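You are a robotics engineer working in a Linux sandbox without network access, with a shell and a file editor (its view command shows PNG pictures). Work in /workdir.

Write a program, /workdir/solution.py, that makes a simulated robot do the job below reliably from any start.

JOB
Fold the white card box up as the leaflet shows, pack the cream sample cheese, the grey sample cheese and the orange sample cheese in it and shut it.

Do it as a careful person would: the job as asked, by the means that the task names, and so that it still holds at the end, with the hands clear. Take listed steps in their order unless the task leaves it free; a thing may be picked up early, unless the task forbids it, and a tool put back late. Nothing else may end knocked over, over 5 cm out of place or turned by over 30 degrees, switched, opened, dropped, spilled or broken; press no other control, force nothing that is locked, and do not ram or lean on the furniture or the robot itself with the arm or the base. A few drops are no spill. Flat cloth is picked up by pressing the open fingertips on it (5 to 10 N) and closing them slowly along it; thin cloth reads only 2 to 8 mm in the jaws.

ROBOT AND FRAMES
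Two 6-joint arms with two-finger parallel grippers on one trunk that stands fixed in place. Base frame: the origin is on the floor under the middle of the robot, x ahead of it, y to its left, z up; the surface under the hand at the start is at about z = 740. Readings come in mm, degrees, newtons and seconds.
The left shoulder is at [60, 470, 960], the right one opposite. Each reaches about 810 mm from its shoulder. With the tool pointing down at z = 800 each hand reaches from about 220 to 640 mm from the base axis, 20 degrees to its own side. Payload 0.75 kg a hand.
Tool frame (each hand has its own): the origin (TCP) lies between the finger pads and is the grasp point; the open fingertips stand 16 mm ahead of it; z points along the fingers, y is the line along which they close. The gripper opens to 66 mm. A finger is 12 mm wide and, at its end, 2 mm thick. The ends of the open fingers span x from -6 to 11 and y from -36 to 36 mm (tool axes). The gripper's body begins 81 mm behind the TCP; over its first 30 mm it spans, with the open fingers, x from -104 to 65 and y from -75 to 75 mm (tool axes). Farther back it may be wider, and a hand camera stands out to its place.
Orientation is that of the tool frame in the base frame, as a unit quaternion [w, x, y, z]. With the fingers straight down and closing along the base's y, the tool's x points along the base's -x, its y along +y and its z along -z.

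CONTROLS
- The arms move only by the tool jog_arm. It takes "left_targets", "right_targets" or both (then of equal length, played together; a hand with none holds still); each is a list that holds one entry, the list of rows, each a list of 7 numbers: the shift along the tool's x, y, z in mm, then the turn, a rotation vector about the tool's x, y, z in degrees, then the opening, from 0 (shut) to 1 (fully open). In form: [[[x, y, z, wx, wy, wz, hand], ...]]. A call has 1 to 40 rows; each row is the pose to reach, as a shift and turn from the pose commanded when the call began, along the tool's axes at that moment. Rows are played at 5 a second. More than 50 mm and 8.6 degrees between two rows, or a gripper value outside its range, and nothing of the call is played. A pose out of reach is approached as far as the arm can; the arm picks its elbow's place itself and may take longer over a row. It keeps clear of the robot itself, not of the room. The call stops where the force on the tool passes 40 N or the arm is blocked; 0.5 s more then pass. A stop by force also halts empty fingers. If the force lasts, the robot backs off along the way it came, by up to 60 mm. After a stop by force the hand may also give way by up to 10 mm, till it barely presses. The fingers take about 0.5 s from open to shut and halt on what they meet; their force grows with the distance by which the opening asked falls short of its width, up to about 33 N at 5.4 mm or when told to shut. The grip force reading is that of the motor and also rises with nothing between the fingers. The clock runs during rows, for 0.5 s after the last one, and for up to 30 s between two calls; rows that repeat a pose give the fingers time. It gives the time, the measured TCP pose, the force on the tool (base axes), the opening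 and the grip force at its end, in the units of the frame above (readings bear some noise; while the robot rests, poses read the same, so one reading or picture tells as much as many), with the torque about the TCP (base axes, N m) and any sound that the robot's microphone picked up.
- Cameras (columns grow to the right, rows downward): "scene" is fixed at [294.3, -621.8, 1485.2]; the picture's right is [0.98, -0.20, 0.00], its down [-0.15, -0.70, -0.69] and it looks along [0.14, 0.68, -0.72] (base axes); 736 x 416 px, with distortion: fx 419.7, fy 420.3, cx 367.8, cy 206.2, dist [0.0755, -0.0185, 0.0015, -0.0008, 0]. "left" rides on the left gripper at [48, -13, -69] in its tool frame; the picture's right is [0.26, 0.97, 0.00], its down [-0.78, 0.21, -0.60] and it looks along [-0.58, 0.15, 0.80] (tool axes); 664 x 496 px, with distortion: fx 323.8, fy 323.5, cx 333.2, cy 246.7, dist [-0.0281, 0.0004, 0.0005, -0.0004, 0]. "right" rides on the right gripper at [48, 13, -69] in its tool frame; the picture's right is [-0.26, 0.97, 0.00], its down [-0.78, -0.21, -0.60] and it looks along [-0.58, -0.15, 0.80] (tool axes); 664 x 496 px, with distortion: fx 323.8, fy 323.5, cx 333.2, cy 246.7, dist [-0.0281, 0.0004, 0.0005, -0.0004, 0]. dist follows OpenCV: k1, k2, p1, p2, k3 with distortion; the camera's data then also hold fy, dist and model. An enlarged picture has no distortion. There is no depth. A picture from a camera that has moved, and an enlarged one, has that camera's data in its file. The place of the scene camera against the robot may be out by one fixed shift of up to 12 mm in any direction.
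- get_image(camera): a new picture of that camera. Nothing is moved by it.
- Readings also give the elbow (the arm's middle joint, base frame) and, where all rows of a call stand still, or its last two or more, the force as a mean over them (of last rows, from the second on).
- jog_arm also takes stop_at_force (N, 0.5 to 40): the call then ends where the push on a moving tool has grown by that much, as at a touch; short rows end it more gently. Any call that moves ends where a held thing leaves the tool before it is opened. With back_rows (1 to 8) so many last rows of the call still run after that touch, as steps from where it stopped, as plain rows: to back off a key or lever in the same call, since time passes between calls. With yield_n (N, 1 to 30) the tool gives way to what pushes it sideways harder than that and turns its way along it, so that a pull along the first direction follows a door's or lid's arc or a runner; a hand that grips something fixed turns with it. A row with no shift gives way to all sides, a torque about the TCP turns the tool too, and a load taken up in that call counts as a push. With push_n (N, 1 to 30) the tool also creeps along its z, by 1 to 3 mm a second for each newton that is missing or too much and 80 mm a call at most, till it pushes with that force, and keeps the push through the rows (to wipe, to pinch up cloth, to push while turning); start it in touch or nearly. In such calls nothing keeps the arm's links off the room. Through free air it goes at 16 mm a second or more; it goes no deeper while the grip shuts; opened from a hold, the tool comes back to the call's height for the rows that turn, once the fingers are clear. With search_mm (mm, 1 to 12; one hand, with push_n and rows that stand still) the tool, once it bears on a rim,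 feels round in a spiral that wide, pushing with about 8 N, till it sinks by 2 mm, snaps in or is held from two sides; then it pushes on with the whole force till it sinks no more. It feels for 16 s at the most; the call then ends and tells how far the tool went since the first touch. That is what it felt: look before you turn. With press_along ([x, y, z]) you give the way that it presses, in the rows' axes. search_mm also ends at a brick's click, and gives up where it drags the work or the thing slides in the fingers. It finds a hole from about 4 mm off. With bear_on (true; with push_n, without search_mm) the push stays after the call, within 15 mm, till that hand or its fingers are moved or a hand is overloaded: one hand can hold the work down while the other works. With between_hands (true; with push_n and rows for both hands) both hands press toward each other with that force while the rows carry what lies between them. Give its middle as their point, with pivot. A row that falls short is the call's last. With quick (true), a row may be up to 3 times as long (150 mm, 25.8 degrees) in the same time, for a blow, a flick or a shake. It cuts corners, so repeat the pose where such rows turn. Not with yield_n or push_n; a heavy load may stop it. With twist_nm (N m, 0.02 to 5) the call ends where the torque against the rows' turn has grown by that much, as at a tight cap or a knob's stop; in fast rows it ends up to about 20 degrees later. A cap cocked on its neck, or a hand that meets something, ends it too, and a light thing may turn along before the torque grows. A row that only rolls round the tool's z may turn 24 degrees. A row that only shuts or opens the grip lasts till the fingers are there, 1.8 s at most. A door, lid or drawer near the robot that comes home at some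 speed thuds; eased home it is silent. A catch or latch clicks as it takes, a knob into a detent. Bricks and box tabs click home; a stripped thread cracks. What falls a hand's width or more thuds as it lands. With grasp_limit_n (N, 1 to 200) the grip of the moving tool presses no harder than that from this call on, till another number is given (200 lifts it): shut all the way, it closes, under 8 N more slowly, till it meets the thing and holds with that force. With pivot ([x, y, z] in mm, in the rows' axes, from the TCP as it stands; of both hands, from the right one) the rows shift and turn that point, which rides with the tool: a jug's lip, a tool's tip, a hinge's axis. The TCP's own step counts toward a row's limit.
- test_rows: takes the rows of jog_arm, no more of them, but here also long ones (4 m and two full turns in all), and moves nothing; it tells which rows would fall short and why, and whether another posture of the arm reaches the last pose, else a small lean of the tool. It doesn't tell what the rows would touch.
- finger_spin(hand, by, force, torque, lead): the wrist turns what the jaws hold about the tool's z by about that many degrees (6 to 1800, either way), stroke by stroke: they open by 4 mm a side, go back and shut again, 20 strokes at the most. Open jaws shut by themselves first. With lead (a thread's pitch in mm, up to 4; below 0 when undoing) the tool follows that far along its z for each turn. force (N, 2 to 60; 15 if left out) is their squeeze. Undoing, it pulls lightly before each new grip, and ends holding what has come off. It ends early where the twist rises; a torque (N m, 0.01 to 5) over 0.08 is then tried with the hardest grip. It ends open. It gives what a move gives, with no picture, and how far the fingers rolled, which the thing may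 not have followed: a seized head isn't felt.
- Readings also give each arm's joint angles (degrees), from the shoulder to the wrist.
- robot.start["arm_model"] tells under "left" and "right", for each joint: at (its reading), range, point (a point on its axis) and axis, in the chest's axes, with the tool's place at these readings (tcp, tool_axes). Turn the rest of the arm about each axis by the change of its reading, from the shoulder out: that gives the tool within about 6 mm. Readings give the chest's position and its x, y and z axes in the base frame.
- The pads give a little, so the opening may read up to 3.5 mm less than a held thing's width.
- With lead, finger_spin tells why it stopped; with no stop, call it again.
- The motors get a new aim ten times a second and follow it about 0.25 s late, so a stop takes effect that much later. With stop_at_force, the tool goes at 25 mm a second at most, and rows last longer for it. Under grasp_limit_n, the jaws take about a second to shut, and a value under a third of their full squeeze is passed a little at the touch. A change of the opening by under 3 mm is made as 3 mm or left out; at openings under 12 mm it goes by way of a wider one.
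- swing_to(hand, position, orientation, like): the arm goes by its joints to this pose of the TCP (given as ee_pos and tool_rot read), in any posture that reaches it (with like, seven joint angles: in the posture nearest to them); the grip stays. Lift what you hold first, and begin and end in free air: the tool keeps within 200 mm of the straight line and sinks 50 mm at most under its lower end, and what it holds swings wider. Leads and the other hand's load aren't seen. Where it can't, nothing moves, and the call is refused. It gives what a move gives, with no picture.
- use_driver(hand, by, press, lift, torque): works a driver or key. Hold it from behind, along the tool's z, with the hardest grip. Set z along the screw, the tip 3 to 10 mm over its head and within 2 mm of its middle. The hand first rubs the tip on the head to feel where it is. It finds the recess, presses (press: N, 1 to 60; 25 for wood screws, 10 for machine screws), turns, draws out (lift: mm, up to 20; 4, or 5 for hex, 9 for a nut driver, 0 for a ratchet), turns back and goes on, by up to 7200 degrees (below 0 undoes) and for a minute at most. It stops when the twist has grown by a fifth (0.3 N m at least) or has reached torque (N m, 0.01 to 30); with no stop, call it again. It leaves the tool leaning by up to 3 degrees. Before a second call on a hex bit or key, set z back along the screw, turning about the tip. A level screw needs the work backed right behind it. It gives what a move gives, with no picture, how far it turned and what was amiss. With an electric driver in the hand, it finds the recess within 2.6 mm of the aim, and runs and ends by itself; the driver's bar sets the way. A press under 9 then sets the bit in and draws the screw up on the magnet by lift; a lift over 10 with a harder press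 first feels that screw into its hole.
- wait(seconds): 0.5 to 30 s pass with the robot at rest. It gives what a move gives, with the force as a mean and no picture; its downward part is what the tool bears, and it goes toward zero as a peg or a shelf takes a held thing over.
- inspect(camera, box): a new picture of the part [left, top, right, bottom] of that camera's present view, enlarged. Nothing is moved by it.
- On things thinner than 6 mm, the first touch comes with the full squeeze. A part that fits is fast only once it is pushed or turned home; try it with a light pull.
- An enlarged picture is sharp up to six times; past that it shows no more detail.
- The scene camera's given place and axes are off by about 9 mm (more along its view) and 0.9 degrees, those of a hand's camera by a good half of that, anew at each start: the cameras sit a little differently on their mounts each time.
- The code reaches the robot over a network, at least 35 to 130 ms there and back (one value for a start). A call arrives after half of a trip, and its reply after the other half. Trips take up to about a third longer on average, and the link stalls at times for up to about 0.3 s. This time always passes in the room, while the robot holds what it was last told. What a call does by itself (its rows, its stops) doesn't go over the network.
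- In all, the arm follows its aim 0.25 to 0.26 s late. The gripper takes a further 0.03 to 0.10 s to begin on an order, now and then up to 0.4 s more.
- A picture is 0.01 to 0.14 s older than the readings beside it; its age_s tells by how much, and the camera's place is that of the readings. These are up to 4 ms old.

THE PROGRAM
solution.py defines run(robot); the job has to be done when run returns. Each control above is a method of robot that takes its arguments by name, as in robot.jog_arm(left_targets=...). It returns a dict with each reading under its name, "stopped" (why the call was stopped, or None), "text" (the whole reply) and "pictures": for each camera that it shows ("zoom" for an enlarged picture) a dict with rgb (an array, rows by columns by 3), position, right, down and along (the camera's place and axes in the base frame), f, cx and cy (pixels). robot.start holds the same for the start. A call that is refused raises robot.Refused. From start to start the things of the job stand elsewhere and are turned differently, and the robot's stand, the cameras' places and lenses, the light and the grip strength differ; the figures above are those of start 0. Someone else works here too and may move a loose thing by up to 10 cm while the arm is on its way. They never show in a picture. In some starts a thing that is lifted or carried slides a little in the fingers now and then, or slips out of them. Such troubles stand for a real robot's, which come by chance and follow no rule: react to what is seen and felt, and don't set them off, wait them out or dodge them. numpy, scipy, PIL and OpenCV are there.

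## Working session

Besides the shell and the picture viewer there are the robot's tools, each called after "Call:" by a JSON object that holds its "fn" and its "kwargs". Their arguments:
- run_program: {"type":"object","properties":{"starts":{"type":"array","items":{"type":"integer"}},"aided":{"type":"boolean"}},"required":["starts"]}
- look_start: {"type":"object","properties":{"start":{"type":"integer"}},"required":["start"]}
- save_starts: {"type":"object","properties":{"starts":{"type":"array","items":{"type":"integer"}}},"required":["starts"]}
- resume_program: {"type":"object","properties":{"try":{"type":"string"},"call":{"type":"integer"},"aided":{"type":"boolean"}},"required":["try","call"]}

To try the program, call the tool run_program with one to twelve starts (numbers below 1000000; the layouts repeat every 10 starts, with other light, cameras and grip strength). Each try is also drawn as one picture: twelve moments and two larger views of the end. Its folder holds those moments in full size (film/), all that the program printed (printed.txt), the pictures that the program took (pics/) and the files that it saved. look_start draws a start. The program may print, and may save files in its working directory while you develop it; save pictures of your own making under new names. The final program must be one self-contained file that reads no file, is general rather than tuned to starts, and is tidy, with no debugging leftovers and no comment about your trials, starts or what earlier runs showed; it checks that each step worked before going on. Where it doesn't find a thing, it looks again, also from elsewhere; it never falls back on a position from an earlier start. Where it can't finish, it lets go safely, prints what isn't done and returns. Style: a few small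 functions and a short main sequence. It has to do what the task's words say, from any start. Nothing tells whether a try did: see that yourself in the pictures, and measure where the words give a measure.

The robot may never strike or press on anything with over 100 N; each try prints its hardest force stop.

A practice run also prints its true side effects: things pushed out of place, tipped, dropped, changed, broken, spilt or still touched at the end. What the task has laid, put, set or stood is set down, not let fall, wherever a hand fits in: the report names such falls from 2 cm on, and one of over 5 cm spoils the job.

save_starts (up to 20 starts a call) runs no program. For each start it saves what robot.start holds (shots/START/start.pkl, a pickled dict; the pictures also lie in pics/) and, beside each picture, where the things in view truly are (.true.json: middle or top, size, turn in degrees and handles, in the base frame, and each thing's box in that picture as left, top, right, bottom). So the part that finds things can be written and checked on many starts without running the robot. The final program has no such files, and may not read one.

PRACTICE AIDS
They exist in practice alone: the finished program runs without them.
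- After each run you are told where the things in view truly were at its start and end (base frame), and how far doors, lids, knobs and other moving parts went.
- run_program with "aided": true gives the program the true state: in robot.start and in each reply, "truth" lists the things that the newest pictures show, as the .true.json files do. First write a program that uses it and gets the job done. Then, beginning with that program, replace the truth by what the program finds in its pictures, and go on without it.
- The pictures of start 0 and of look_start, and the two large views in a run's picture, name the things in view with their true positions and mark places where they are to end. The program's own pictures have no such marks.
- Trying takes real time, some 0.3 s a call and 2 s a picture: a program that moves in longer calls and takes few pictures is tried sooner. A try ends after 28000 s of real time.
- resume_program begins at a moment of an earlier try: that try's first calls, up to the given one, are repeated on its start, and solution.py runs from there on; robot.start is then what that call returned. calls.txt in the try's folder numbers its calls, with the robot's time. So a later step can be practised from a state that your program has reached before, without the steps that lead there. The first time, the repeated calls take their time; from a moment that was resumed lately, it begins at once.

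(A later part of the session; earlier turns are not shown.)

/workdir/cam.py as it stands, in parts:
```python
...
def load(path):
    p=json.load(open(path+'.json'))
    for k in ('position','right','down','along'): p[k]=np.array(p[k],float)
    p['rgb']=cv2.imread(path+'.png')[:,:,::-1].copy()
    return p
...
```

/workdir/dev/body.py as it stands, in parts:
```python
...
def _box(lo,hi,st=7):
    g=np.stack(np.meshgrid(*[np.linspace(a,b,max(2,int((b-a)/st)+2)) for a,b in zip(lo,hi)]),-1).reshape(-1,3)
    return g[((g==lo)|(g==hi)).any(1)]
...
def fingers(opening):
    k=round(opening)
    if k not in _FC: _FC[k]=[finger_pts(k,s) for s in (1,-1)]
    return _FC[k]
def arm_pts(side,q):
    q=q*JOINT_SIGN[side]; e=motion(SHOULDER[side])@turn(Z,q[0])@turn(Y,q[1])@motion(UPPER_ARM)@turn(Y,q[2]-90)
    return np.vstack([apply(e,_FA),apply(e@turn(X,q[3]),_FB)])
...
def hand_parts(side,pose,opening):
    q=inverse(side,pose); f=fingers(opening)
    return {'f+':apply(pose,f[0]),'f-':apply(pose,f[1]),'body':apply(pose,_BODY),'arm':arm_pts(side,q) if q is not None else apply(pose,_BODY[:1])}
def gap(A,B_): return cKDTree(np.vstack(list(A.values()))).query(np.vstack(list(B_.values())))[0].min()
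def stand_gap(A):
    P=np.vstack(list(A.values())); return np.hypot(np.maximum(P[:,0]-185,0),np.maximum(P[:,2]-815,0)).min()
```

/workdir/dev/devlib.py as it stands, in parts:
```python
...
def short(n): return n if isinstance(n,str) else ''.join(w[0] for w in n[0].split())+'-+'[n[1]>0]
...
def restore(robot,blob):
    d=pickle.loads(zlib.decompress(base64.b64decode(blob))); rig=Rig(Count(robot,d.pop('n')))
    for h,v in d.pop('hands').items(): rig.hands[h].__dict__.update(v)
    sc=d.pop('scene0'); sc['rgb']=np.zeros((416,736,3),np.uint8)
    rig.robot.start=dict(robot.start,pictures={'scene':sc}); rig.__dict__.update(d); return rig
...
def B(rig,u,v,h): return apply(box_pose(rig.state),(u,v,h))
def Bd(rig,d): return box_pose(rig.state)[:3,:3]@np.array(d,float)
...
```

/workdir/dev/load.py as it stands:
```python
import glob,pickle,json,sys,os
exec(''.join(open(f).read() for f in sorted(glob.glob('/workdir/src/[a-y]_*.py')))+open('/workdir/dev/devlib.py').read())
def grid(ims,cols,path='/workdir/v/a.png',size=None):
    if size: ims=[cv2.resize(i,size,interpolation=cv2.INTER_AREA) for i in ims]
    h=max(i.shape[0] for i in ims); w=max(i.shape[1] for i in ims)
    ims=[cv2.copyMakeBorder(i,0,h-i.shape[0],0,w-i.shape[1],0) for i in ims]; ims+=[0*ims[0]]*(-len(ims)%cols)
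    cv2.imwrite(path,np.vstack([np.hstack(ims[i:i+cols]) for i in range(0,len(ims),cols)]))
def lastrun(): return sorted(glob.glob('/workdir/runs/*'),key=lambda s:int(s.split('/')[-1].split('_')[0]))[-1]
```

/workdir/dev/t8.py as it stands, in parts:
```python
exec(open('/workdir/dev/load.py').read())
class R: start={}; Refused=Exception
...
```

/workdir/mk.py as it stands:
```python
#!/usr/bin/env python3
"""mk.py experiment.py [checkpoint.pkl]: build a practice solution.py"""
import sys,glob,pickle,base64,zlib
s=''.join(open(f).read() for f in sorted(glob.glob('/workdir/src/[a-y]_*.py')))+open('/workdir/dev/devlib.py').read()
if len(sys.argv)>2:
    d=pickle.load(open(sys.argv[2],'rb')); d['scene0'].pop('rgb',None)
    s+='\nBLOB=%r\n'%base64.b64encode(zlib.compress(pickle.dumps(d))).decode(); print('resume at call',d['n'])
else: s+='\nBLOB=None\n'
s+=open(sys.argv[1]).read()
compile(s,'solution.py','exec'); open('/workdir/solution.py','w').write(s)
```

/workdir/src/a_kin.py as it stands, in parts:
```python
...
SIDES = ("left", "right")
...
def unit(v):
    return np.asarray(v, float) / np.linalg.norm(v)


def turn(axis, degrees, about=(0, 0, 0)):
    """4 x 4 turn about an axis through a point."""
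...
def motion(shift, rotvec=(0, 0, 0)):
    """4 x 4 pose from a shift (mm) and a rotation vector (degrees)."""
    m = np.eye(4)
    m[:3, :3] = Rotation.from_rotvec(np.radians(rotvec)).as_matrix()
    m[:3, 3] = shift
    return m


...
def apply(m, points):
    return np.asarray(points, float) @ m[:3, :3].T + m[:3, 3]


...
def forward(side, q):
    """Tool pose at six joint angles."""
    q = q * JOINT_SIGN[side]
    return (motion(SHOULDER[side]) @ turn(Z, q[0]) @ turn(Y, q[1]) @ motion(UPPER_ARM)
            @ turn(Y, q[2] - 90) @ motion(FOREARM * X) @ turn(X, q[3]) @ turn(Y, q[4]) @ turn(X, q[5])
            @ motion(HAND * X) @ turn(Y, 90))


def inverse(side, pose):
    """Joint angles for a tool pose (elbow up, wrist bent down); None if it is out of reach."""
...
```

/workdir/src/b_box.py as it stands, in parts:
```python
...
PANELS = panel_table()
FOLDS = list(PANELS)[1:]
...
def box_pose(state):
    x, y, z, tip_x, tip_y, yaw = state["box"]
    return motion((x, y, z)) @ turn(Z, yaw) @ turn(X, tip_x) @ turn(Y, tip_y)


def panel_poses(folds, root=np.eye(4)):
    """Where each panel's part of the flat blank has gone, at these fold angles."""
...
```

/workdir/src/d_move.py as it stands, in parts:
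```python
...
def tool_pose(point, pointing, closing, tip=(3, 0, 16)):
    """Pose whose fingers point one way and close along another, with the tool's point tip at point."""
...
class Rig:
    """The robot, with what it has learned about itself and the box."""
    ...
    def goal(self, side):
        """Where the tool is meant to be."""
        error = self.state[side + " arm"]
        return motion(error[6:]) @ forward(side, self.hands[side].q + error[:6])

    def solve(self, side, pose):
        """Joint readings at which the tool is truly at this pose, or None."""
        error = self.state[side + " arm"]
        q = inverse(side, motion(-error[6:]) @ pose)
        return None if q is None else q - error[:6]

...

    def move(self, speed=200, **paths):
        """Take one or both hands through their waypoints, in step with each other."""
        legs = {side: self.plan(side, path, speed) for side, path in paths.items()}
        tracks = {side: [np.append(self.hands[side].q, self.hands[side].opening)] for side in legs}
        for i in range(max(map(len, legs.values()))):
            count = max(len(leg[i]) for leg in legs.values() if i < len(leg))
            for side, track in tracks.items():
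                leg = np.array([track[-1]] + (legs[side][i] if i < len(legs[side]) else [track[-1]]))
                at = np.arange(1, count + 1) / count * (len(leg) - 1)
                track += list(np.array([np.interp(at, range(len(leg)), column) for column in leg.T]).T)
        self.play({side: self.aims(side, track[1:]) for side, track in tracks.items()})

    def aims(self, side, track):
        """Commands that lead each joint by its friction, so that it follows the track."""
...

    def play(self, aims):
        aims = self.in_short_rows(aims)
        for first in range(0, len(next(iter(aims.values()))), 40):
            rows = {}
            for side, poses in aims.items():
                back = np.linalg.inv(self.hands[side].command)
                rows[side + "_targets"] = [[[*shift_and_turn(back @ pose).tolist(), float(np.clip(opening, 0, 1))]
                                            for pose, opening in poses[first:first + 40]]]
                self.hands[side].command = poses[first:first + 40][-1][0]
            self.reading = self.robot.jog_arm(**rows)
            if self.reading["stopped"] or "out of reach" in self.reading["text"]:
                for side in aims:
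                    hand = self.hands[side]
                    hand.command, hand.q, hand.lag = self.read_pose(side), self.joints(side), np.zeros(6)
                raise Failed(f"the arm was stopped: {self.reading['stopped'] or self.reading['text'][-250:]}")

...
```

View /workdir/v/leaflet.png

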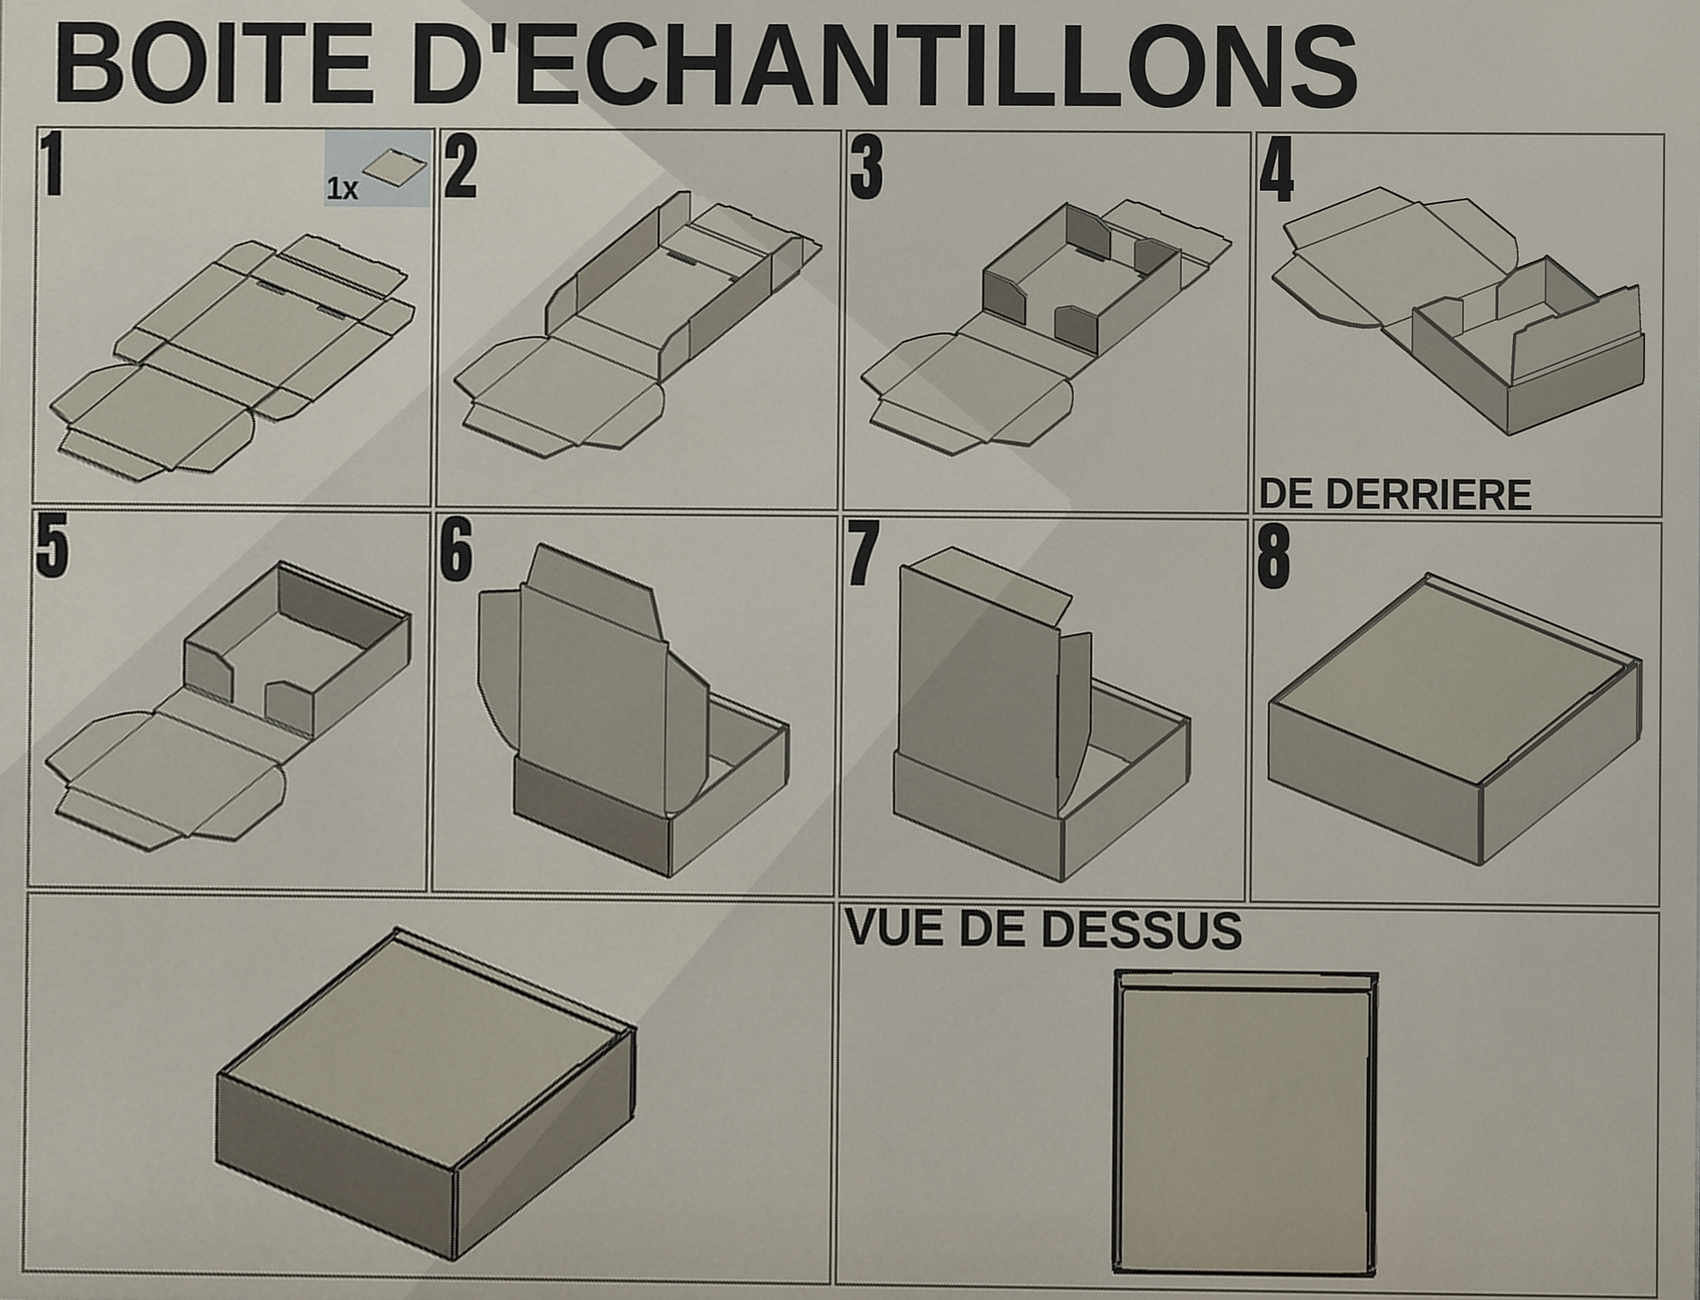

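View /workdir/start0/pics/000_scene.png

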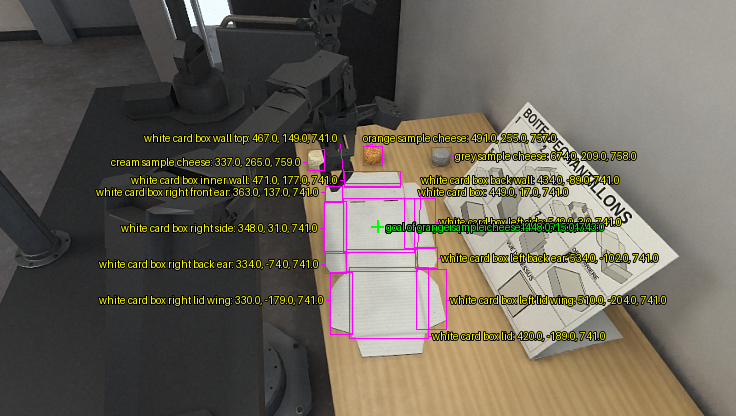

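```bash
cd /workdir; python3 -c "import matplotlib; print(matplotlib.__version__)"; cat > dev/chk.py <<'EOF'
#!/usr/bin/env python3
"""chk.py experiment.py [ck.pkl]: dry run with clearance checks; shot(rig) draws."""
exec(open('/workdir/dev/load.py').read()); exec(open('/workdir/dev/body.py').read())
from scipy.spatial import ConvexHull
SHOTS=[]
def hulls(side,pose,opening):
    out=[]
    for lo,hi in (((-20,-75,-100),(20,75,-68)),((-38,-22,-130),(20,22,-80)),((-62,-10,-125),(-38,10,-105)),((20,-22,-92),(60,22,-68)),((-30,-28,-225),(25,28,-130))):
        out.append(apply(pose,_box(lo,hi,999)))
    out.append(apply(pose@motion((-88,0,-110),(0,27,0)),_box((-23,-25,-14),(23,25,14),999)))
    for f in fingers(opening):
        out.append(apply(pose,f[f[:,2]>-35])); out.append(apply(pose,f[f[:,2]<-31]))
    q=inverse(side,pose)
    if q is not None:
        a=arm_pts(side,q); out+=[a[:len(_FA)],a[len(_FA):]]
    return out
def draw(state,hands,tag='',views=((-90,0),(180,0),(180,89.9)),scale=1.15,size=(430,380),mid=None):
    tris=[]
    for side,(pose,op) in hands.items():
        for P in hulls(side,pose,op):
            for s in ConvexHull(P,qhull_options='QJ').simplices: tris.append((P[s],(200,120,60) if side=='left' else (60,90,210)))
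    for name,m in panel_poses(state['folds'],box_pose(state)).items():
        o=np.array(PANELS[name][3],float); o=apply(m,np.c_[o,np.zeros(len(o))]); c=o.mean(0)
        col=(235,235,235) if name in('floor','lid') else (150,230,230) if 'ear' in str(name) else (170,225,170) if isinstance(name,tuple) else (220,190,230)
        for a,b in zip(o,np.roll(o,-1,0)): tris.append((np.array([a,b,c]),col))
    ims=[]; mid=apply(box_pose(state),(0,0,70) if mid is None else mid)
    for az,el in views:
        az,el=np.radians([az,el]); e=np.array([np.cos(az)*np.cos(el),np.sin(az)*np.cos(el),np.sin(el)]); r=unit(np.cross(Z,e)); u=np.cross(e,r)
        W,H=size; im=np.full((H,W,3),255,np.uint8); zb=np.full((H,W),-1e9)
        pr=lambda P: np.c_[W/2+(P-mid)@r*scale,H/2-(P-mid)@u*scale,(P-mid)@e]
        for T,col in tris:
            p=pr(T); n=np.cross(T[1]-T[0],T[2]-T[0]); 
            if np.linalg.norm(n)<1e-3: continue
            n=unit(n); sh=.55+.45*abs(n@unit(e+.5*u+.3*r))
            lo=np.clip(np.floor(p[:,:2].min(0))-1,0,(W,H)).astype(int); hi=np.clip(np.ceil(p[:,:2].max(0))+2,0,(W,H)).astype(int)
            if (hi<=lo).any(): continue
            m=np.zeros((hi[1]-lo[1],hi[0]-lo[0]),np.uint8); cv2.fillConvexPoly(m,np.round((p[:,:2]-lo)*16).astype(np.int32),1,8,4)
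            yy,xx=np.nonzero(m); yy+=lo[1]; xx+=lo[0]
            if abs(n@e)>.03: co=np.linalg.solve(np.c_[p[:,:2],np.ones(3)],p[:,2]); z=np.clip(co[0]*xx+co[1]*yy+co[2],p[:,2].min(),p[:,2].max())
            else: z=np.full(len(xx),p[:,2].max()); sh=.3
            k=z>zb[yy,xx]; zb[yy[k],xx[k]]=z[k]; im[yy[k],xx[k]]=np.array(col)*sh
        if el<.01: y=int(pr(np.array([[0,0,740.]]))[0,1]); cv2.line(im,(0,y+1),(W,y+1),(60,140,190),1)
        cv2.putText(im,f'{tag} az{np.degrees(az):.0f}',(3,12),0,.4,(0,0,0)); ims.append(im)
    return ims
def panel_gaps(state,P):
    """least distance from points to each panel's faces"""
    out={}
    for name,m in panel_poses(state['folds'],box_pose(state)).items():
        L=apply(np.linalg.inv(m),P); hull=cv2.convexHull(np.float32(PANELS[name][3]))[:,0]
        d=np.max([(L[:,:2]-a)@unit([b[1]-a[1],a[0]-b[0]]) for a,b in zip(hull,np.roll(hull,-1,0))],0)
        out[name]=(np.hypot(np.maximum(d,0),np.maximum(abs(L[:,2])-0,0))-1.5).min()
    return out
class Fake:
    Refused=Exception
    def __init__(s): s.start={'t':0}
    def wait(s,**k): return RIG.reading
def shot(rig,tag='',**k): SHOTS.extend(draw(rig.state,{h:(rig.goal(h),rig.hands[h].opening) for h in SIDES},tag,**k))
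TR={}; STAT={}
def _aims(self,side,track):
    TR[side]=track; h=self.hands[side]; h.q,h.opening=track[-1][:6],track[-1][6]; return track
def _play(self,aims,**kw):
    global RIG; RIG=self
    n=len(next(iter(aims.values()))); self.reading['t']+=n/5+.6; self.robot.n+=1+(n-1)//40
    for i in range(n):
        parts={}
        for h in SIDES:
            row=TR[h][i] if h in aims else np.append(self.hands[h].q,self.hands[h].opening); e=self.state[h+' arm']
            parts[h]=hand_parts(h,motion(e[6:])@forward(h,row[:6]+e[:6]),row[6])
            if h in aims:
                for k,v in (('stand',stand_gap(parts[h])),('table',min(parts[h][k][:,2].min() for k in('body','arm'))-740),('q4',abs(row[4]))):
                    STAT[h[0]+k]=min(STAT.get(h[0]+k,1e9),v)
        STAT['hh']=min(STAT.get('hh',1e9),gap(*parts.values()))
def tell(rig,tag=''):
    s=f'{tag:12s} t={rig.reading["t"]:.0f} '+' '.join(f'{k}={v:.0f}' for k,v in STAT.items() if v<30); STAT.clear()
    for h in SIDES:
        for k,P in hand_parts(h,rig.goal(h),rig.hands[h].opening).items():
            g={short(n) if not isinstance(n,str) else n:v for n,v in panel_gaps(rig.state,P).items() if v<6}
            if g: s+=f' |{h[0]}.{k} '+','.join(f'{n}:{v:.0f}' for n,v in g.items())
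    print(s)
Rig.aims=_aims; Rig.play=_play
def snap(*a,**k): pass
def checkpoint(*a): pass
def relocate(*a,**k): pass
DRY=True
if __name__=='__main__':
    BLOB=None
    if len(sys.argv)>2:
        d=pickle.load(open(sys.argv[2],'rb')); d['scene0'].pop('rgb',None); BLOB=base64.b64encode(zlib.compress(pickle.dumps(d)))
    exec(open(sys.argv[1]).read())
    try: run(Fake())
    except Failed as e: print('FAILED',e)
    if SHOTS: grid(SHOTS,3)
EOF
chmod +x dev/chk.py
cat >> dev/devlib.py <<'EOF'
DRY=False
def shot(*a,**k): pass
def setf(rig,name,a): rig.state['folds'][FOLDS.index(name)]=a
def restore0(robot,blob):
    rig=restore(robot,blob)
    for h in SIDES: rig.hands[h].sag=np.array([0,1.25,.35,0,.2,0])
    return rig
EOF
cat > dev/e4.py <<'EOF'
def run(robot):
    rig=restore0(robot,BLOB)
    def hold(z): return tool_pose(B(rig,20,-60,z),Bd(rig,(.1,.62,-.78)),Bd(rig,(-1,0,0)))
    rig.move(right=[hold(15)]); rig.move(speed=40,right=[hold(-3)]); tell(rig,'hold')
    def push(a,r=38):
        a=np.radians(a); p=B(rig,-76.5-r*np.cos(a)-1.5*np.sin(a),50,r*np.sin(a)-1.5*np.cos(a))
        return tool_pose(p,Bd(rig,(.3,-.45,-.85)),Bd(rig,(1,0,.35)),tip=(3,-33.3,16))
    rig.move(left=[motion((-20,0,100))@push(0),motion((-20,0,-6))@push(0)]); tell(rig,'before'); shot(rig)
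    rig.move(speed=40,left=[motion((-6,0,-3))@push(0)]); tell(rig,'under'); snap(rig)
    for top in (30,60,90,120):
        setf(rig,('side',-1),top)
        rig.move(speed=60,left=[push(a) for a in range(max(10,top-60),top+1,10)]); tell(rig,f'fold {top}')
        if top==90: snap(rig)
        if top==120: shot(rig)
        rig.move(speed=80,left=[push(a) for a in range(top,max(10,top-60)-1,-10)]); tell(rig,'back')
    for i in range(3):
        rig.reading=rig.robot.wait(seconds=4); tell(rig,'wait')
    snap(rig)
EOF
time dev/chk.py dev/e4.py runs/007_start0/ck_drag.pkl
```

```text
hold         t=74 rtable=27 rq4=21 |r.f+ floor:-1,back:1 |r.f- floor:-1,back:4
before       t=78 lstand=15 lq4=2 |r.f+ floor:-1,back:1 |r.f- floor:-1,back:4
under        t=80 lstand=20 lq4=3 |l.f- s-:-1 |r.f+ floor:-1,back:1 |r.f- floor:-1,back:4
fold 30      t=81 lq4=6 |l.f- s-:-1,fe-:6 |r.f+ floor:-1,back:1 |r.f- floor:-1,back:4
back         t=82 lq4=6 |l.f- s-:2,fe-:4 |r.f+ floor:-1,back:1 |r.f- floor:-1,back:4
fold 60      t=84 lq4=6 |l.f- s-:-1,fe-:5 |r.f+ floor:-1,back:1 |r.f- floor:-1,back:4
back         t=86 lq4=6 |r.f+ floor:-1,back:1 |r.f- floor:-1,back:4
fold 90      t=88 lq4=7 |l.f- s-:-1 |r.f+ floor:-1,back:1 |r.f- floor:-1,back:4
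back         t=90 lq4=8 |r.f+ floor:-1,back:1 |r.f- floor:-1,back:4
fold 120     t=92 lq4=9 |l.f- s-:-1 |r.f+ floor:-1,back:1,be-:5 |r.f- floor:-1,back:4
back         t=94 lq4=11 |r.f+ floor:-1,back:1,be-:5 |r.f- floor:-1,back:4
wait         t=94  |r.f+ floor:-1,back:1,be-:5 |r.f- floor:-1,back:4
wait         t=94  |r.f+ floor:-1,back:1,be-:5 |r.f- floor:-1,back:4
wait         t=94  |r.f+ floor:-1,back:1,be-:5 |r.f- floor:-1,back:4Traceback (most recent call last):
  File "<string>", line 1, in <module>
    import matplotlib; print(matplotlib.__version__)
    ^^^^^^^^^^^^^^^^^
ModuleNotFoundError: No module named 'matplotlib'

real	0m5.663s
user	0m5.560s
sys	0m0.087s
```

View /workdir/v/a.png

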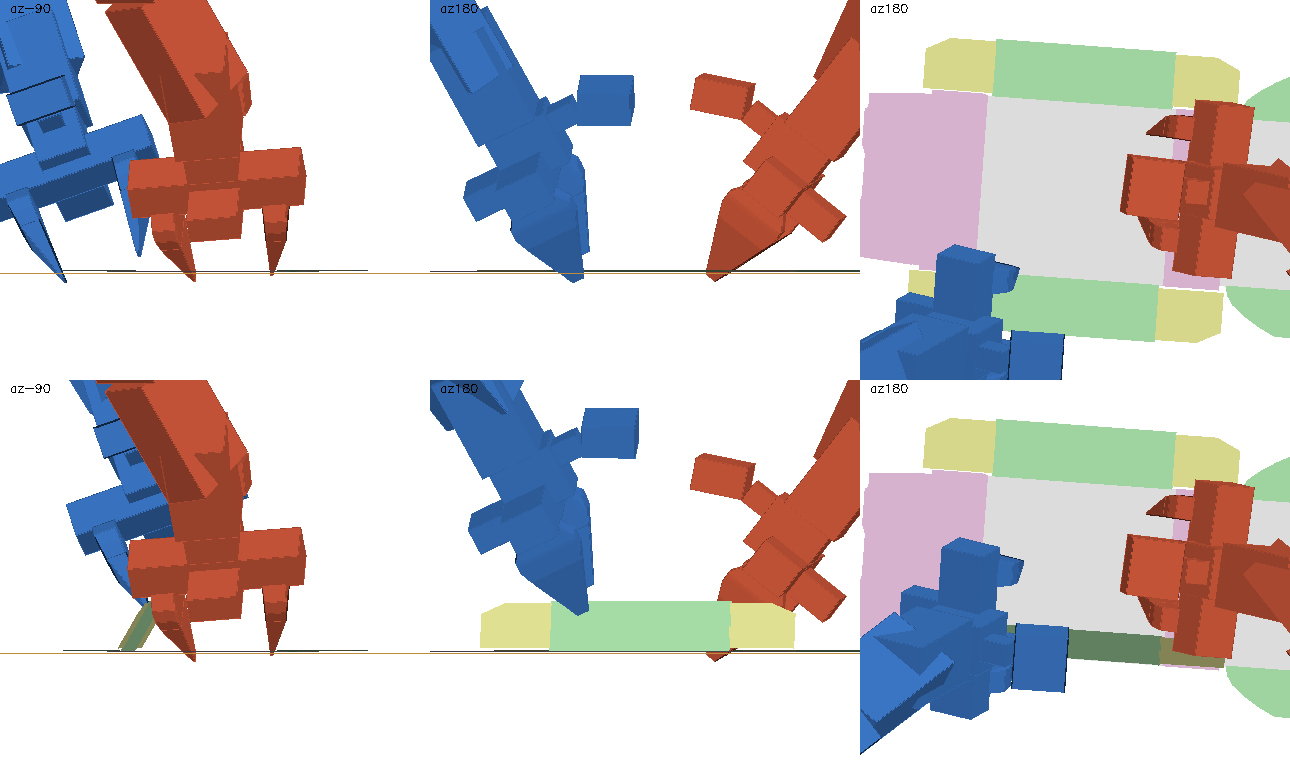

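```bash
cd /workdir; sed -i 's/(.3,-.45,-.85)/(.3,-.1,-.95)/; s/(20,-60,z)/(20,-70,z)/; s/B(rig,20,-60,z),Bd(rig,(.1,.62,-.78))/B(rig,30,-70,z),Bd(rig,(0,.62,-.78))/' dev/e4.py; dev/chk.py dev/e4.py runs/007_start0/ck_drag.pkl | cut -c1-60; ./mk.py dev/e4.py runs/007_start0/ck_drag.pkl
```

```text
hold         t=74 rtable=29 rq4=26 |r.f+ floor:-1,back:-1 |r
before       t=78 lstand=16 |r.f+ floor:-1,back:-1 |r.f- flo
under        t=79 lstand=23 |l.f- s-:-1 |r.f+ floor:-1,back:
fold 30      t=80  |l.f- s-:-1 |r.f+ floor:-1,back:-1 |r.f- 
back         t=81  |l.f- s-:1 |r.f+ floor:-1,back:-1 |r.f- f
fold 60      t=83  |l.f- s-:-1 |r.f+ floor:-1,back:-1 |r.f- 
back         t=85  |r.f+ floor:-1,back:-1 |r.f- floor:-1,bac
fold 90      t=87  |l.f- s-:-0 |r.f+ floor:-1,back:-1 |r.f- 
back         t=89  |r.f+ floor:-1,back:-1 |r.f- floor:-1,bac
fold 120     t=91  |l.f- s-:-0 |r.f+ floor:-1,back:-1 |r.f- 
back         t=93  |r.f+ floor:-1,back:-1 |r.f- floor:-1,bac
wait         t=93  |r.f+ floor:-1,back:-1 |r.f- floor:-1,bac
wait         t=93  |r.f+ floor:-1,back:-1 |r.f- floor:-1,bac
wait         t=93  |r.f+ floor:-1,back:-1 |r.f- floor:-1,bac
resume at call 43
```

Call:
{"fn": "resume_program", "kwargs": {"try": "007_start0", "call": 43, "aided": true}}

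```text
start 0: the program ran to its end; ended at 108 s after 18 calls; force stops 0; side effects: sample pack is still touched; picture: runs/012_start0/film.png
truly, at the start (base frame, mm): white card box middle [449.0, 17.0, 741.0], turned 172.0 degrees; cream sample cheese middle [337.0, 265.0, 759.0], turned 144.0 degrees; white card box inside top [448.0, 15.0, 743.0], turned 172.0 degrees; grey sample cheese middle [674.0, 209.0, 758.0], turned 148.0 degrees; orange sample cheese middle [491.0, 255.0, 757.0], turned -140.0 degrees; white card box right back ear middle [334.0, -74.0, 741.0], turned to 0.0 degrees (shut 90.0, open 0.0); white card box back wall middle [434.0, -89.0, 741.0], turned to -0.0 degrees (shut 90.0, open 0.0); white card box right side middle [348.0, 31.0, 741.0], turned to -0.0 degrees (shut 90.0, open 0.0); white card box right lid wing middle [330.0, -179.0, 741.0], turned to 0.0 degrees (shut 90.0, open 0.0); white card box lid middle [420.0, -189.0, 741.0], turned to 0.0 degrees (shut 90.0, open 0.0); white card box left back ear middle [534.0, -102.0, 741.0], turned to 0.0 degrees (shut 90.0, open 0.0); white card box inner wall middle [471.0, 177.0, 741.0], turned to 0.0 degrees (shut 90.0, open 0.0); white card box right front ear middle [363.0, 137.0, 741.0], turned to -0.0 degrees (shut 90.0, open 0.0); white card box left lid wing middle [510.0, -204.0, 741.0], turned to 0.0 degrees (shut 90.0, open 0.0); white card box wall top middle [467.0, 149.0, 741.0], turned to -0.0 degrees (shut 90.0, open 0.0); white card box left side middle [549.0, 3.0, 741.0], turned to -0.0 degrees (shut 90.0, open 0.0)
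truly, at the end (base frame, mm): white card box middle [407.0, -19.0, 741.0], turned 175.0 degrees; cream sample cheese middle [337.0, 265.0, 759.0], turned 144.0 degrees; white card box inside top [407.0, -20.0, 743.0], turned 175.0 degrees; grey sample cheese middle [674.0, 209.0, 758.0], turned 148.0 degrees; orange sample cheese middle [491.0, 255.0, 757.0], turned -140.0 degrees; white card box back wall middle [397.0, -124.0, 741.0], turned to 0.1 degrees (shut 90.0, open 0.0); white card box right side middle [306.0, -9.0, 742.0], turned to 0.0 degrees (shut 90.0, open 0.0); white card box left back ear middle [498.0, -133.0, 742.0], turned to 1.3 degrees (shut 90.0, open 0.0); white card box right front ear middle [317.0, 98.0, 742.0], turned to 0.0 degrees (shut 90.0, open 0.0); white card box left side middle [508.0, -28.0, 742.0], turned to 0.3 degrees (shut 90.0, open 0.0); white card box front wall middle [417.0, 87.0, 742.0], turned to -0.0 degrees (shut 90.0, open 0.0); white card box wall top middle [420.0, 115.0, 741.0], turned to 0.0 degrees (shut 90.0, open 0.0); white card box lid middle [388.0, -225.0, 742.0], turned to -0.1 degrees (shut 90.0, open 0.0); white card box right back ear middle [297.0, -114.0, 742.0], turned to 1.3 degrees (shut 90.0, open 0.0); white card box left lid wing middle [478.0, -236.0, 742.0], turned to 0.1 degrees (shut 90.0, open 0.0); white card box inner wall middle [422.0, 142.0, 742.0], turned to 0.0 degrees (shut 90.0, open 0.0)
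truly, parts that move: white card box right back ear turns from 90 (shut) to 0 (open) degrees: 0 at the start, 0 to 4.4 on the way, 1.3 at the end; white card box back wall turns from 90 (shut) to 0 (open) degrees: -0 at the start, -0 to 5.1 on the way, 0.1 at the end; white card box right side turns from 90 (shut) to 0 (open) degrees: -0 at the start, -0 to 5.8 on the way, 0 at the end; white card box right lid wing turns from 90 (shut) to 0 (open) degrees: 0 at the start, 0 to 0.1 on the way, 0.1 at the end; white card box lid turns from 90 (shut) to 0 (open) degrees: 0 at the start, -0.2 to 0 on the way, -0.1 at the end; white card box left back ear turns from 90 (shut) to 0 (open) degrees: 0 at the start, 0 to 4.7 on the way, 1.3 at the end; white card box inner wall turns from 90 (shut) to 0 (open) degrees: 0 at the start, 0 to 0 on the way, 0 at the end; white card box right front ear turns from 90 (shut) to 0 (open) degrees: -0 at the start, -0 to -0 on the way, 0 at the end
[45] hold t=74 box [403 -20 741   0  -5]  |r e[4 3 9] F[-9 -8 15] w66
[46] before t=78 box [404 -19 741   0  -5]  |l e[-2  2 -2] F[ 1 -1  5] w66 |r e[5 3 9] F[-9 -7 13] w66
[47] under t=79 box [404 -19 741   0  -5]  |l e[-1  2 -2] F[-6 10  3] w66 |r e[5 3 9] F[-8 -5 13] w66
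[49] fold 30 t=81 box [406 -19 749   5  -5] back=5 s-=6 be+=5 be-=4 |l e[-8  3 -6] F[ -3   2 -10] w66 |r e[6 3 9] F[-5 -4 15] w66
[50] back t=82 box [407 -19 741   0  -5] s-=2 be+=1 be-=1 |l e[-3  2 -4] F[1 0 4] w66 |r e[7 3 9] F[-2 -2 11] w66
[51] fold 60 t=84 box [407 -19 741   0  -5] s-=1 be+=1 be-=1 |l e[-1  0  1] F[-2  1 -7] w66 |r e[7 3 9] F[-2 -2 10] w66
[52] back t=86 box [407 -19 741   0  -5] be+=1 be-=1 |l e[ 0  1 -1] F[ 2 -2  4] w66 |r e[7 3 9] F[-2 -2 11] w66
[53] fold 90 t=88 box [407 -19 741   0  -5] be+=1 be-=1 |l e[ 0  1 -1] F[-7 10  2] w66 |r e[7 3 9] F[-4 -1 11] w66
[55] back t=90 box [407 -19 741   0  -5] be+=1 be-=1 |l e[1 0 3] F[1 0 3] w66 |r e[7 3 9] F[-2 -2 11] w66
[56] fold 120 t=92 box [407 -19 741   0  -5] be+=1 be-=1 |l e[-3  1 -2] F[-7 11  3] w66 |r e[7 3 9] F[-2 -2 11] w66
[57] back t=94 box [407 -19 741   0  -5] be+=1 be-=1 |l e[2 0 1] F[  7 -11  -5] w66 |r e[7 3 9] F[-2 -2 11] w66
[58] wait t=99 box [407 -19 741   0  -5] be+=1 be-=1 |l e[1 1 1] F[  7 -11  -4] w66 |r e[8 3 9] F[-2 -2 11] w66
[59] wait t=104 box [407 -19 741   0  -5] be+=1 be-=1 |l e[1 1 2] F[ 6 -8 -4] w66 |r e[8 4 9] F[-2 -1 11] w66
[60] wait t=108 box [407 -19 741   0  -5] be+=1 be-=1 |l e[0 1 2] F[ 4 -7 -4] w66 |r e[8 4 9] F[-2 -1 11] w66
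```

```bash
cd /workdir; ls runs/012_start0/pics runs/012_start0/film; python3 -c "
exec(open('dev/load.py').read())
r=lastrun(); grid([cv2.imread(f) for f in sorted(glob.glob(r+'/pics/*zoom*.png'))][-3:],3,size=(560,420))"
```

```text
runs/012_start0/film:
00_70s.png
01_78s.png
02_78s.png
03_84s.png
04_84s.png
05_90s.png
06_90s.png
07_99s.png
08_99s.png
09_108s.png
10_108s.png
11_108s.png

runs/012_start0/pics:
058_zoom.json
058_zoom.png
064_zoom.json
064_zoom.png
071_zoom.json
071_zoom.png
081_zoom.json
081_zoom.png
```

View /workdir/v/a.png

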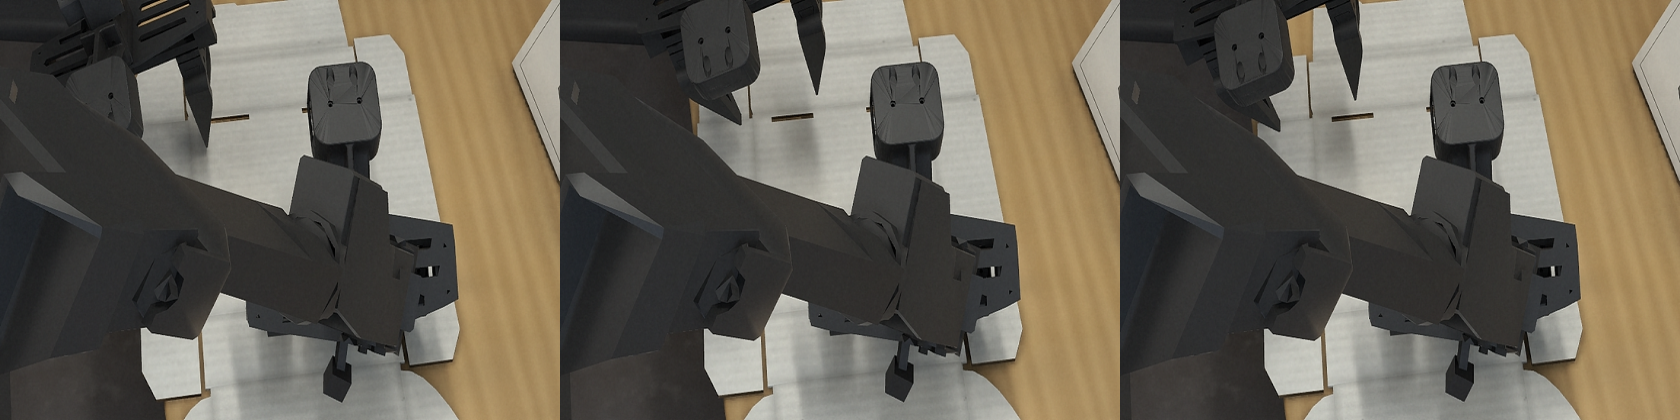

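```bash
cd /workdir; python3 - <<'EOF'
s=open('src/d_move.py').read()
s=s.replace("def move(self, speed=200, **paths):","def move(self, speed=200, options=None, **paths):")
s=s.replace("self.play({side: self.aims(side, track[1:]) for side, track in tracks.items()})","self.play({side: self.aims(side, track[1:]) for side, track in tracks.items()}, **(options or {}))")
s=s.replace("def play(self, aims):","def play(self, aims, **options):").replace("self.robot.jog_arm(**rows)","self.robot.jog_arm(**rows, **options)")
open('src/d_move.py','w').write(s)
EOF
cat >> dev/devlib.py <<'EOF'
def grip(rig,h,w,limit=None,rows=3):
    hd=rig.hands[h]; hd.opening=w
    if DRY: return
    rig.play({h:[(hd.command,w/66)]*rows},**({} if limit is None else {'grasp_limit_n':limit}))
EOF
cat > dev/e6.py <<'EOF'
def run(robot):
    rig=restore0(robot,BLOB)
    def brake(u,h,roll,w,v=-20,lean=15,s=1):
        m=box_pose(rig.state)@turn(Y,-s*roll)@turn(X,lean)
        return tool_pose(B(rig,s*u,v,h),-m[:3,2],-m[:3,0],tip=(8,s*(w/2+1),16))
    def width(roll,d=12):
        r=np.radians(roll); return d*np.cos(r)+np.sqrt(49.5**2-(d*np.sin(r))**2)
    rig.move(right=[brake(64,60,0,66),brake(64,12,-2.6,66)]); tell(rig,'above'); shot(rig)
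    rig.move(speed=40,right=[brake(64,-4,-2.6,66)]); tell(rig,'down'); snap(rig,80,(100,-20,10))
    grip(rig,'right',0,8); tell(rig,'squeeze')
    for roll in (5,15,30,45):
        rig.move(speed=40,right=[brake(64,-4,roll,width(roll))]); tell(rig,f'roll {roll}')
    setf(rig,('side',1),55); rig.hands['right'].opening=55 if DRY else 0; shot(rig)
    snap(rig,80,(100,-20,10))
    grip(rig,'right',66); tell(rig,'open')
    rig.reading=rig.robot.wait(seconds=3); tell(rig,'wait')
    rig.move(speed=80,right=[brake(60,5,30,66),brake(60,0,0,66)]); tell(rig,'unroll')
EOF
dev/chk.py dev/e6.py runs/007_start0/ck_drag.pkl | cut -c1-150; ./mk.py dev/e6.py runs/007_start0/ck_drag.pkl
```

```text
above        t=72 
down         t=73  |r.f+ floor:-1 |r.f- s+:4
squeeze      t=73  |r.f+ s+:-1 |r.f- s+:-1
roll 5       t=74  |r.f+ s+:-1 |r.f- s+:-1
roll 15      t=75  |r.f+ s+:2 |r.f- s+:3
roll 30      t=77 rq4=27
roll 45      t=78 rtable=21 rq4=25
open         t=78  |r.f+ floor:-1 |r.f- s+:1
wait         t=78  |r.f+ floor:-1 |r.f- s+:1
unroll       t=81 rtable=27 rq4=26 |r.f+ floor:-1
resume at call 43
```

View /workdir/v/a.png

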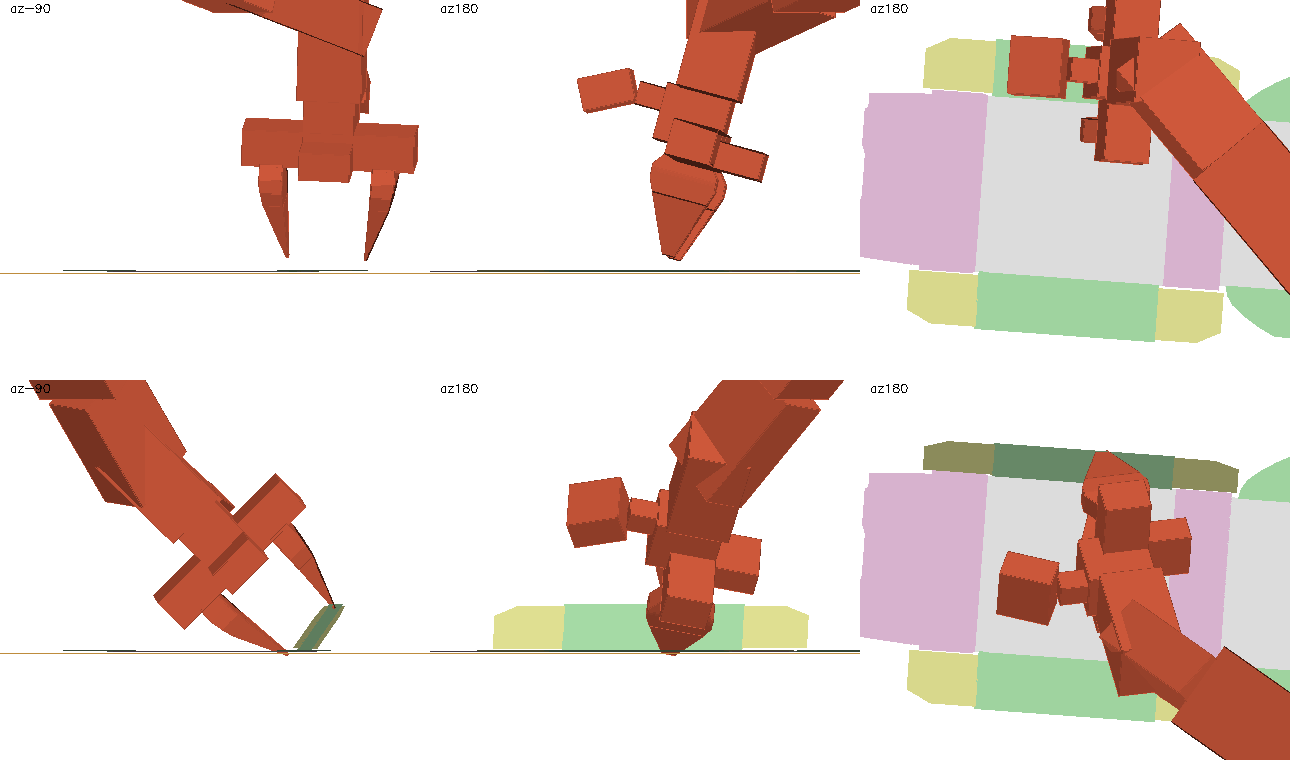

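Call:
{"fn": "resume_program", "kwargs": {"try": "007_start0", "call": 43, "aided": true}}

```text
start 0: the program ran to its end; ended at 94 s after 12 calls; force stops 0; side effects: sample pack left side is still touched; picture: runs/013_start0/film.png
truly, at the start (base frame, mm): white card box middle [449.0, 17.0, 741.0], turned 172.0 degrees; cream sample cheese middle [337.0, 265.0, 759.0], turned 144.0 degrees; white card box inside top [448.0, 15.0, 743.0], turned 172.0 degrees; grey sample cheese middle [674.0, 209.0, 758.0], turned 148.0 degrees; orange sample cheese middle [491.0, 255.0, 757.0], turned -140.0 degrees; white card box right back ear middle [334.0, -74.0, 741.0], turned to 0.0 degrees (shut 90.0, open 0.0); white card box back wall middle [434.0, -89.0, 741.0], turned to -0.0 degrees (shut 90.0, open 0.0); white card box right side middle [348.0, 31.0, 741.0], turned to -0.0 degrees (shut 90.0, open 0.0); white card box right lid wing middle [330.0, -179.0, 741.0], turned to 0.0 degrees (shut 90.0, open 0.0); white card box lid middle [420.0, -189.0, 741.0], turned to 0.0 degrees (shut 90.0, open 0.0); white card box left back ear middle [534.0, -102.0, 741.0], turned to 0.0 degrees (shut 90.0, open 0.0); white card box inner wall middle [471.0, 177.0, 741.0], turned to 0.0 degrees (shut 90.0, open 0.0); white card box right front ear middle [363.0, 137.0, 741.0], turned to -0.0 degrees (shut 90.0, open 0.0); white card box left lid wing middle [510.0, -204.0, 741.0], turned to 0.0 degrees (shut 90.0, open 0.0); white card box wall top middle [467.0, 149.0, 741.0], turned to -0.0 degrees (shut 90.0, open 0.0); white card box left side middle [549.0, 3.0, 741.0], turned to -0.0 degrees (shut 90.0, open 0.0)
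truly, at the end (base frame, mm): white card box middle [408.0, -20.0, 741.0], turned 174.0 degrees; cream sample cheese middle [337.0, 265.0, 759.0], turned 144.0 degrees; white card box inside top [408.0, -22.0, 743.0], turned 174.0 degrees; grey sample cheese middle [674.0, 209.0, 758.0], turned 148.0 degrees; orange sample cheese middle [491.0, 255.0, 757.0], turned -140.0 degrees; white card box left side middle [509.0, -30.0, 741.0], turned to -0.0 degrees (shut 90.0, open 0.0); white card box left back ear middle [498.0, -135.0, 742.0], turned to 0.3 degrees (shut 90.0, open 0.0); white card box back wall middle [397.0, -126.0, 742.0], turned to 0.0 degrees (shut 90.0, open 0.0); white card box left front ear middle [519.0, 77.0, 742.0], turned to 0.1 degrees (shut 90.0, open 0.0); white card box front wall middle [419.0, 86.0, 742.0], turned to 0.0 degrees (shut 90.0, open 0.0); white card box wall top middle [421.0, 114.0, 742.0], turned to 0.0 degrees (shut 90.0, open 0.0); white card box left lid wing middle [478.0, -238.0, 742.0], turned to 0.1 degrees (shut 90.0, open 0.0); white card box inner wall middle [424.0, 141.0, 742.0], turned to 0.0 degrees (shut 90.0, open 0.0); white card box right back ear middle [297.0, -115.0, 742.0], turned to 0.3 degrees (shut 90.0, open 0.0); white card box lid middle [387.0, -226.0, 742.0], turned to -0.0 degrees (shut 90.0, open 0.0); white card box right front ear middle [318.0, 97.0, 742.0], turned to 0.0 degrees (shut 90.0, open 0.0)
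truly, parts that move: white card box right back ear turns from 90 (shut) to 0 (open) degrees: 0 at the start, 0 to 0.3 on the way, 0.3 at the end; white card box back wall turns from 90 (shut) to 0 (open) degrees: -0 at the start, -0 to 0.1 on the way, 0 at the end; white card box right side turns from 90 (shut) to 0 (open) degrees: -0 at the start, -0 to 0.1 on the way, 0.1 at the end; white card box right lid wing turns from 90 (shut) to 0 (open) degrees: 0 at the start, 0 to 0.1 on the way, 0.1 at the end; white card box lid turns from 90 (shut) to 0 (open) degrees: 0 at the start, -0.1 to 0 on the way, -0 at the end; white card box left back ear turns from 90 (shut) to 0 (open) degrees: 0 at the start, 0 to 0.3 on the way, 0.3 at the end; white card box inner wall turns from 90 (shut) to 0 (open) degrees: 0 at the start, 0 to 0 on the way, 0 at the end; white card box right front ear turns from 90 (shut) to 0 (open) degrees: -0 at the start, -0 to -0 on the way, 0 at the end
[44] above t=72 box [400 -23 741   0  -5]  |r e[-2  0 -4] F[-17 -13   3] w66
[45] down t=73 box [400 -23 741   0  -5]  |r e[0 0 7] F[-21 -18  14] w65
[47] squeeze t=80 box [405 -21 741   0  -5] s+=1 |r e[7 1 8] F[3 1 8] w51
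[48] roll 5 t=81 box [404 -21 741   0  -5] s+=1 |r e[3 1 6] F[14 11 -1] w36
[49] roll 15 t=83 box [408 -21 741   0  -6] s+=1 |r e[0 1 1] F[11 11 -5] w12
[50] roll 30 t=84 box [408 -21 741   0  -6]  |r e[-1  1 -2] F[ 9 12 -6] w0
[51] roll 45 t=86 box [408 -21 741   0  -6]  |r e[-1  0  1] F[ 6  8 -3] w0
[53] open t=87 box [408 -21 741   0  -6]  |r e[ 2  1 10] F[0 0 4] w65
[54] wait t=91 box [408 -21 741   0  -6]  |r e[ 2  1 10] F[ 0 -1  4] w65
[55] unroll t=94 box [408 -20 741   0  -6]  |r e[2 0 3] F[-14 -13   7] w66
```

```bash
cd /workdir; cat >> dev/load.py <<'EOF'
def zooms(n=3,cols=3,size=(520,400),pat='*zoom*'): grid([cv2.imread(f) for f in sorted(glob.glob(lastrun()+f'/pics/{pat}.png'))][-n:],cols,size=size)
EOF
python3 -c "
exec(open('dev/load.py').read()); zooms(2,2,(700,560))"
```

```text
(no output)
```

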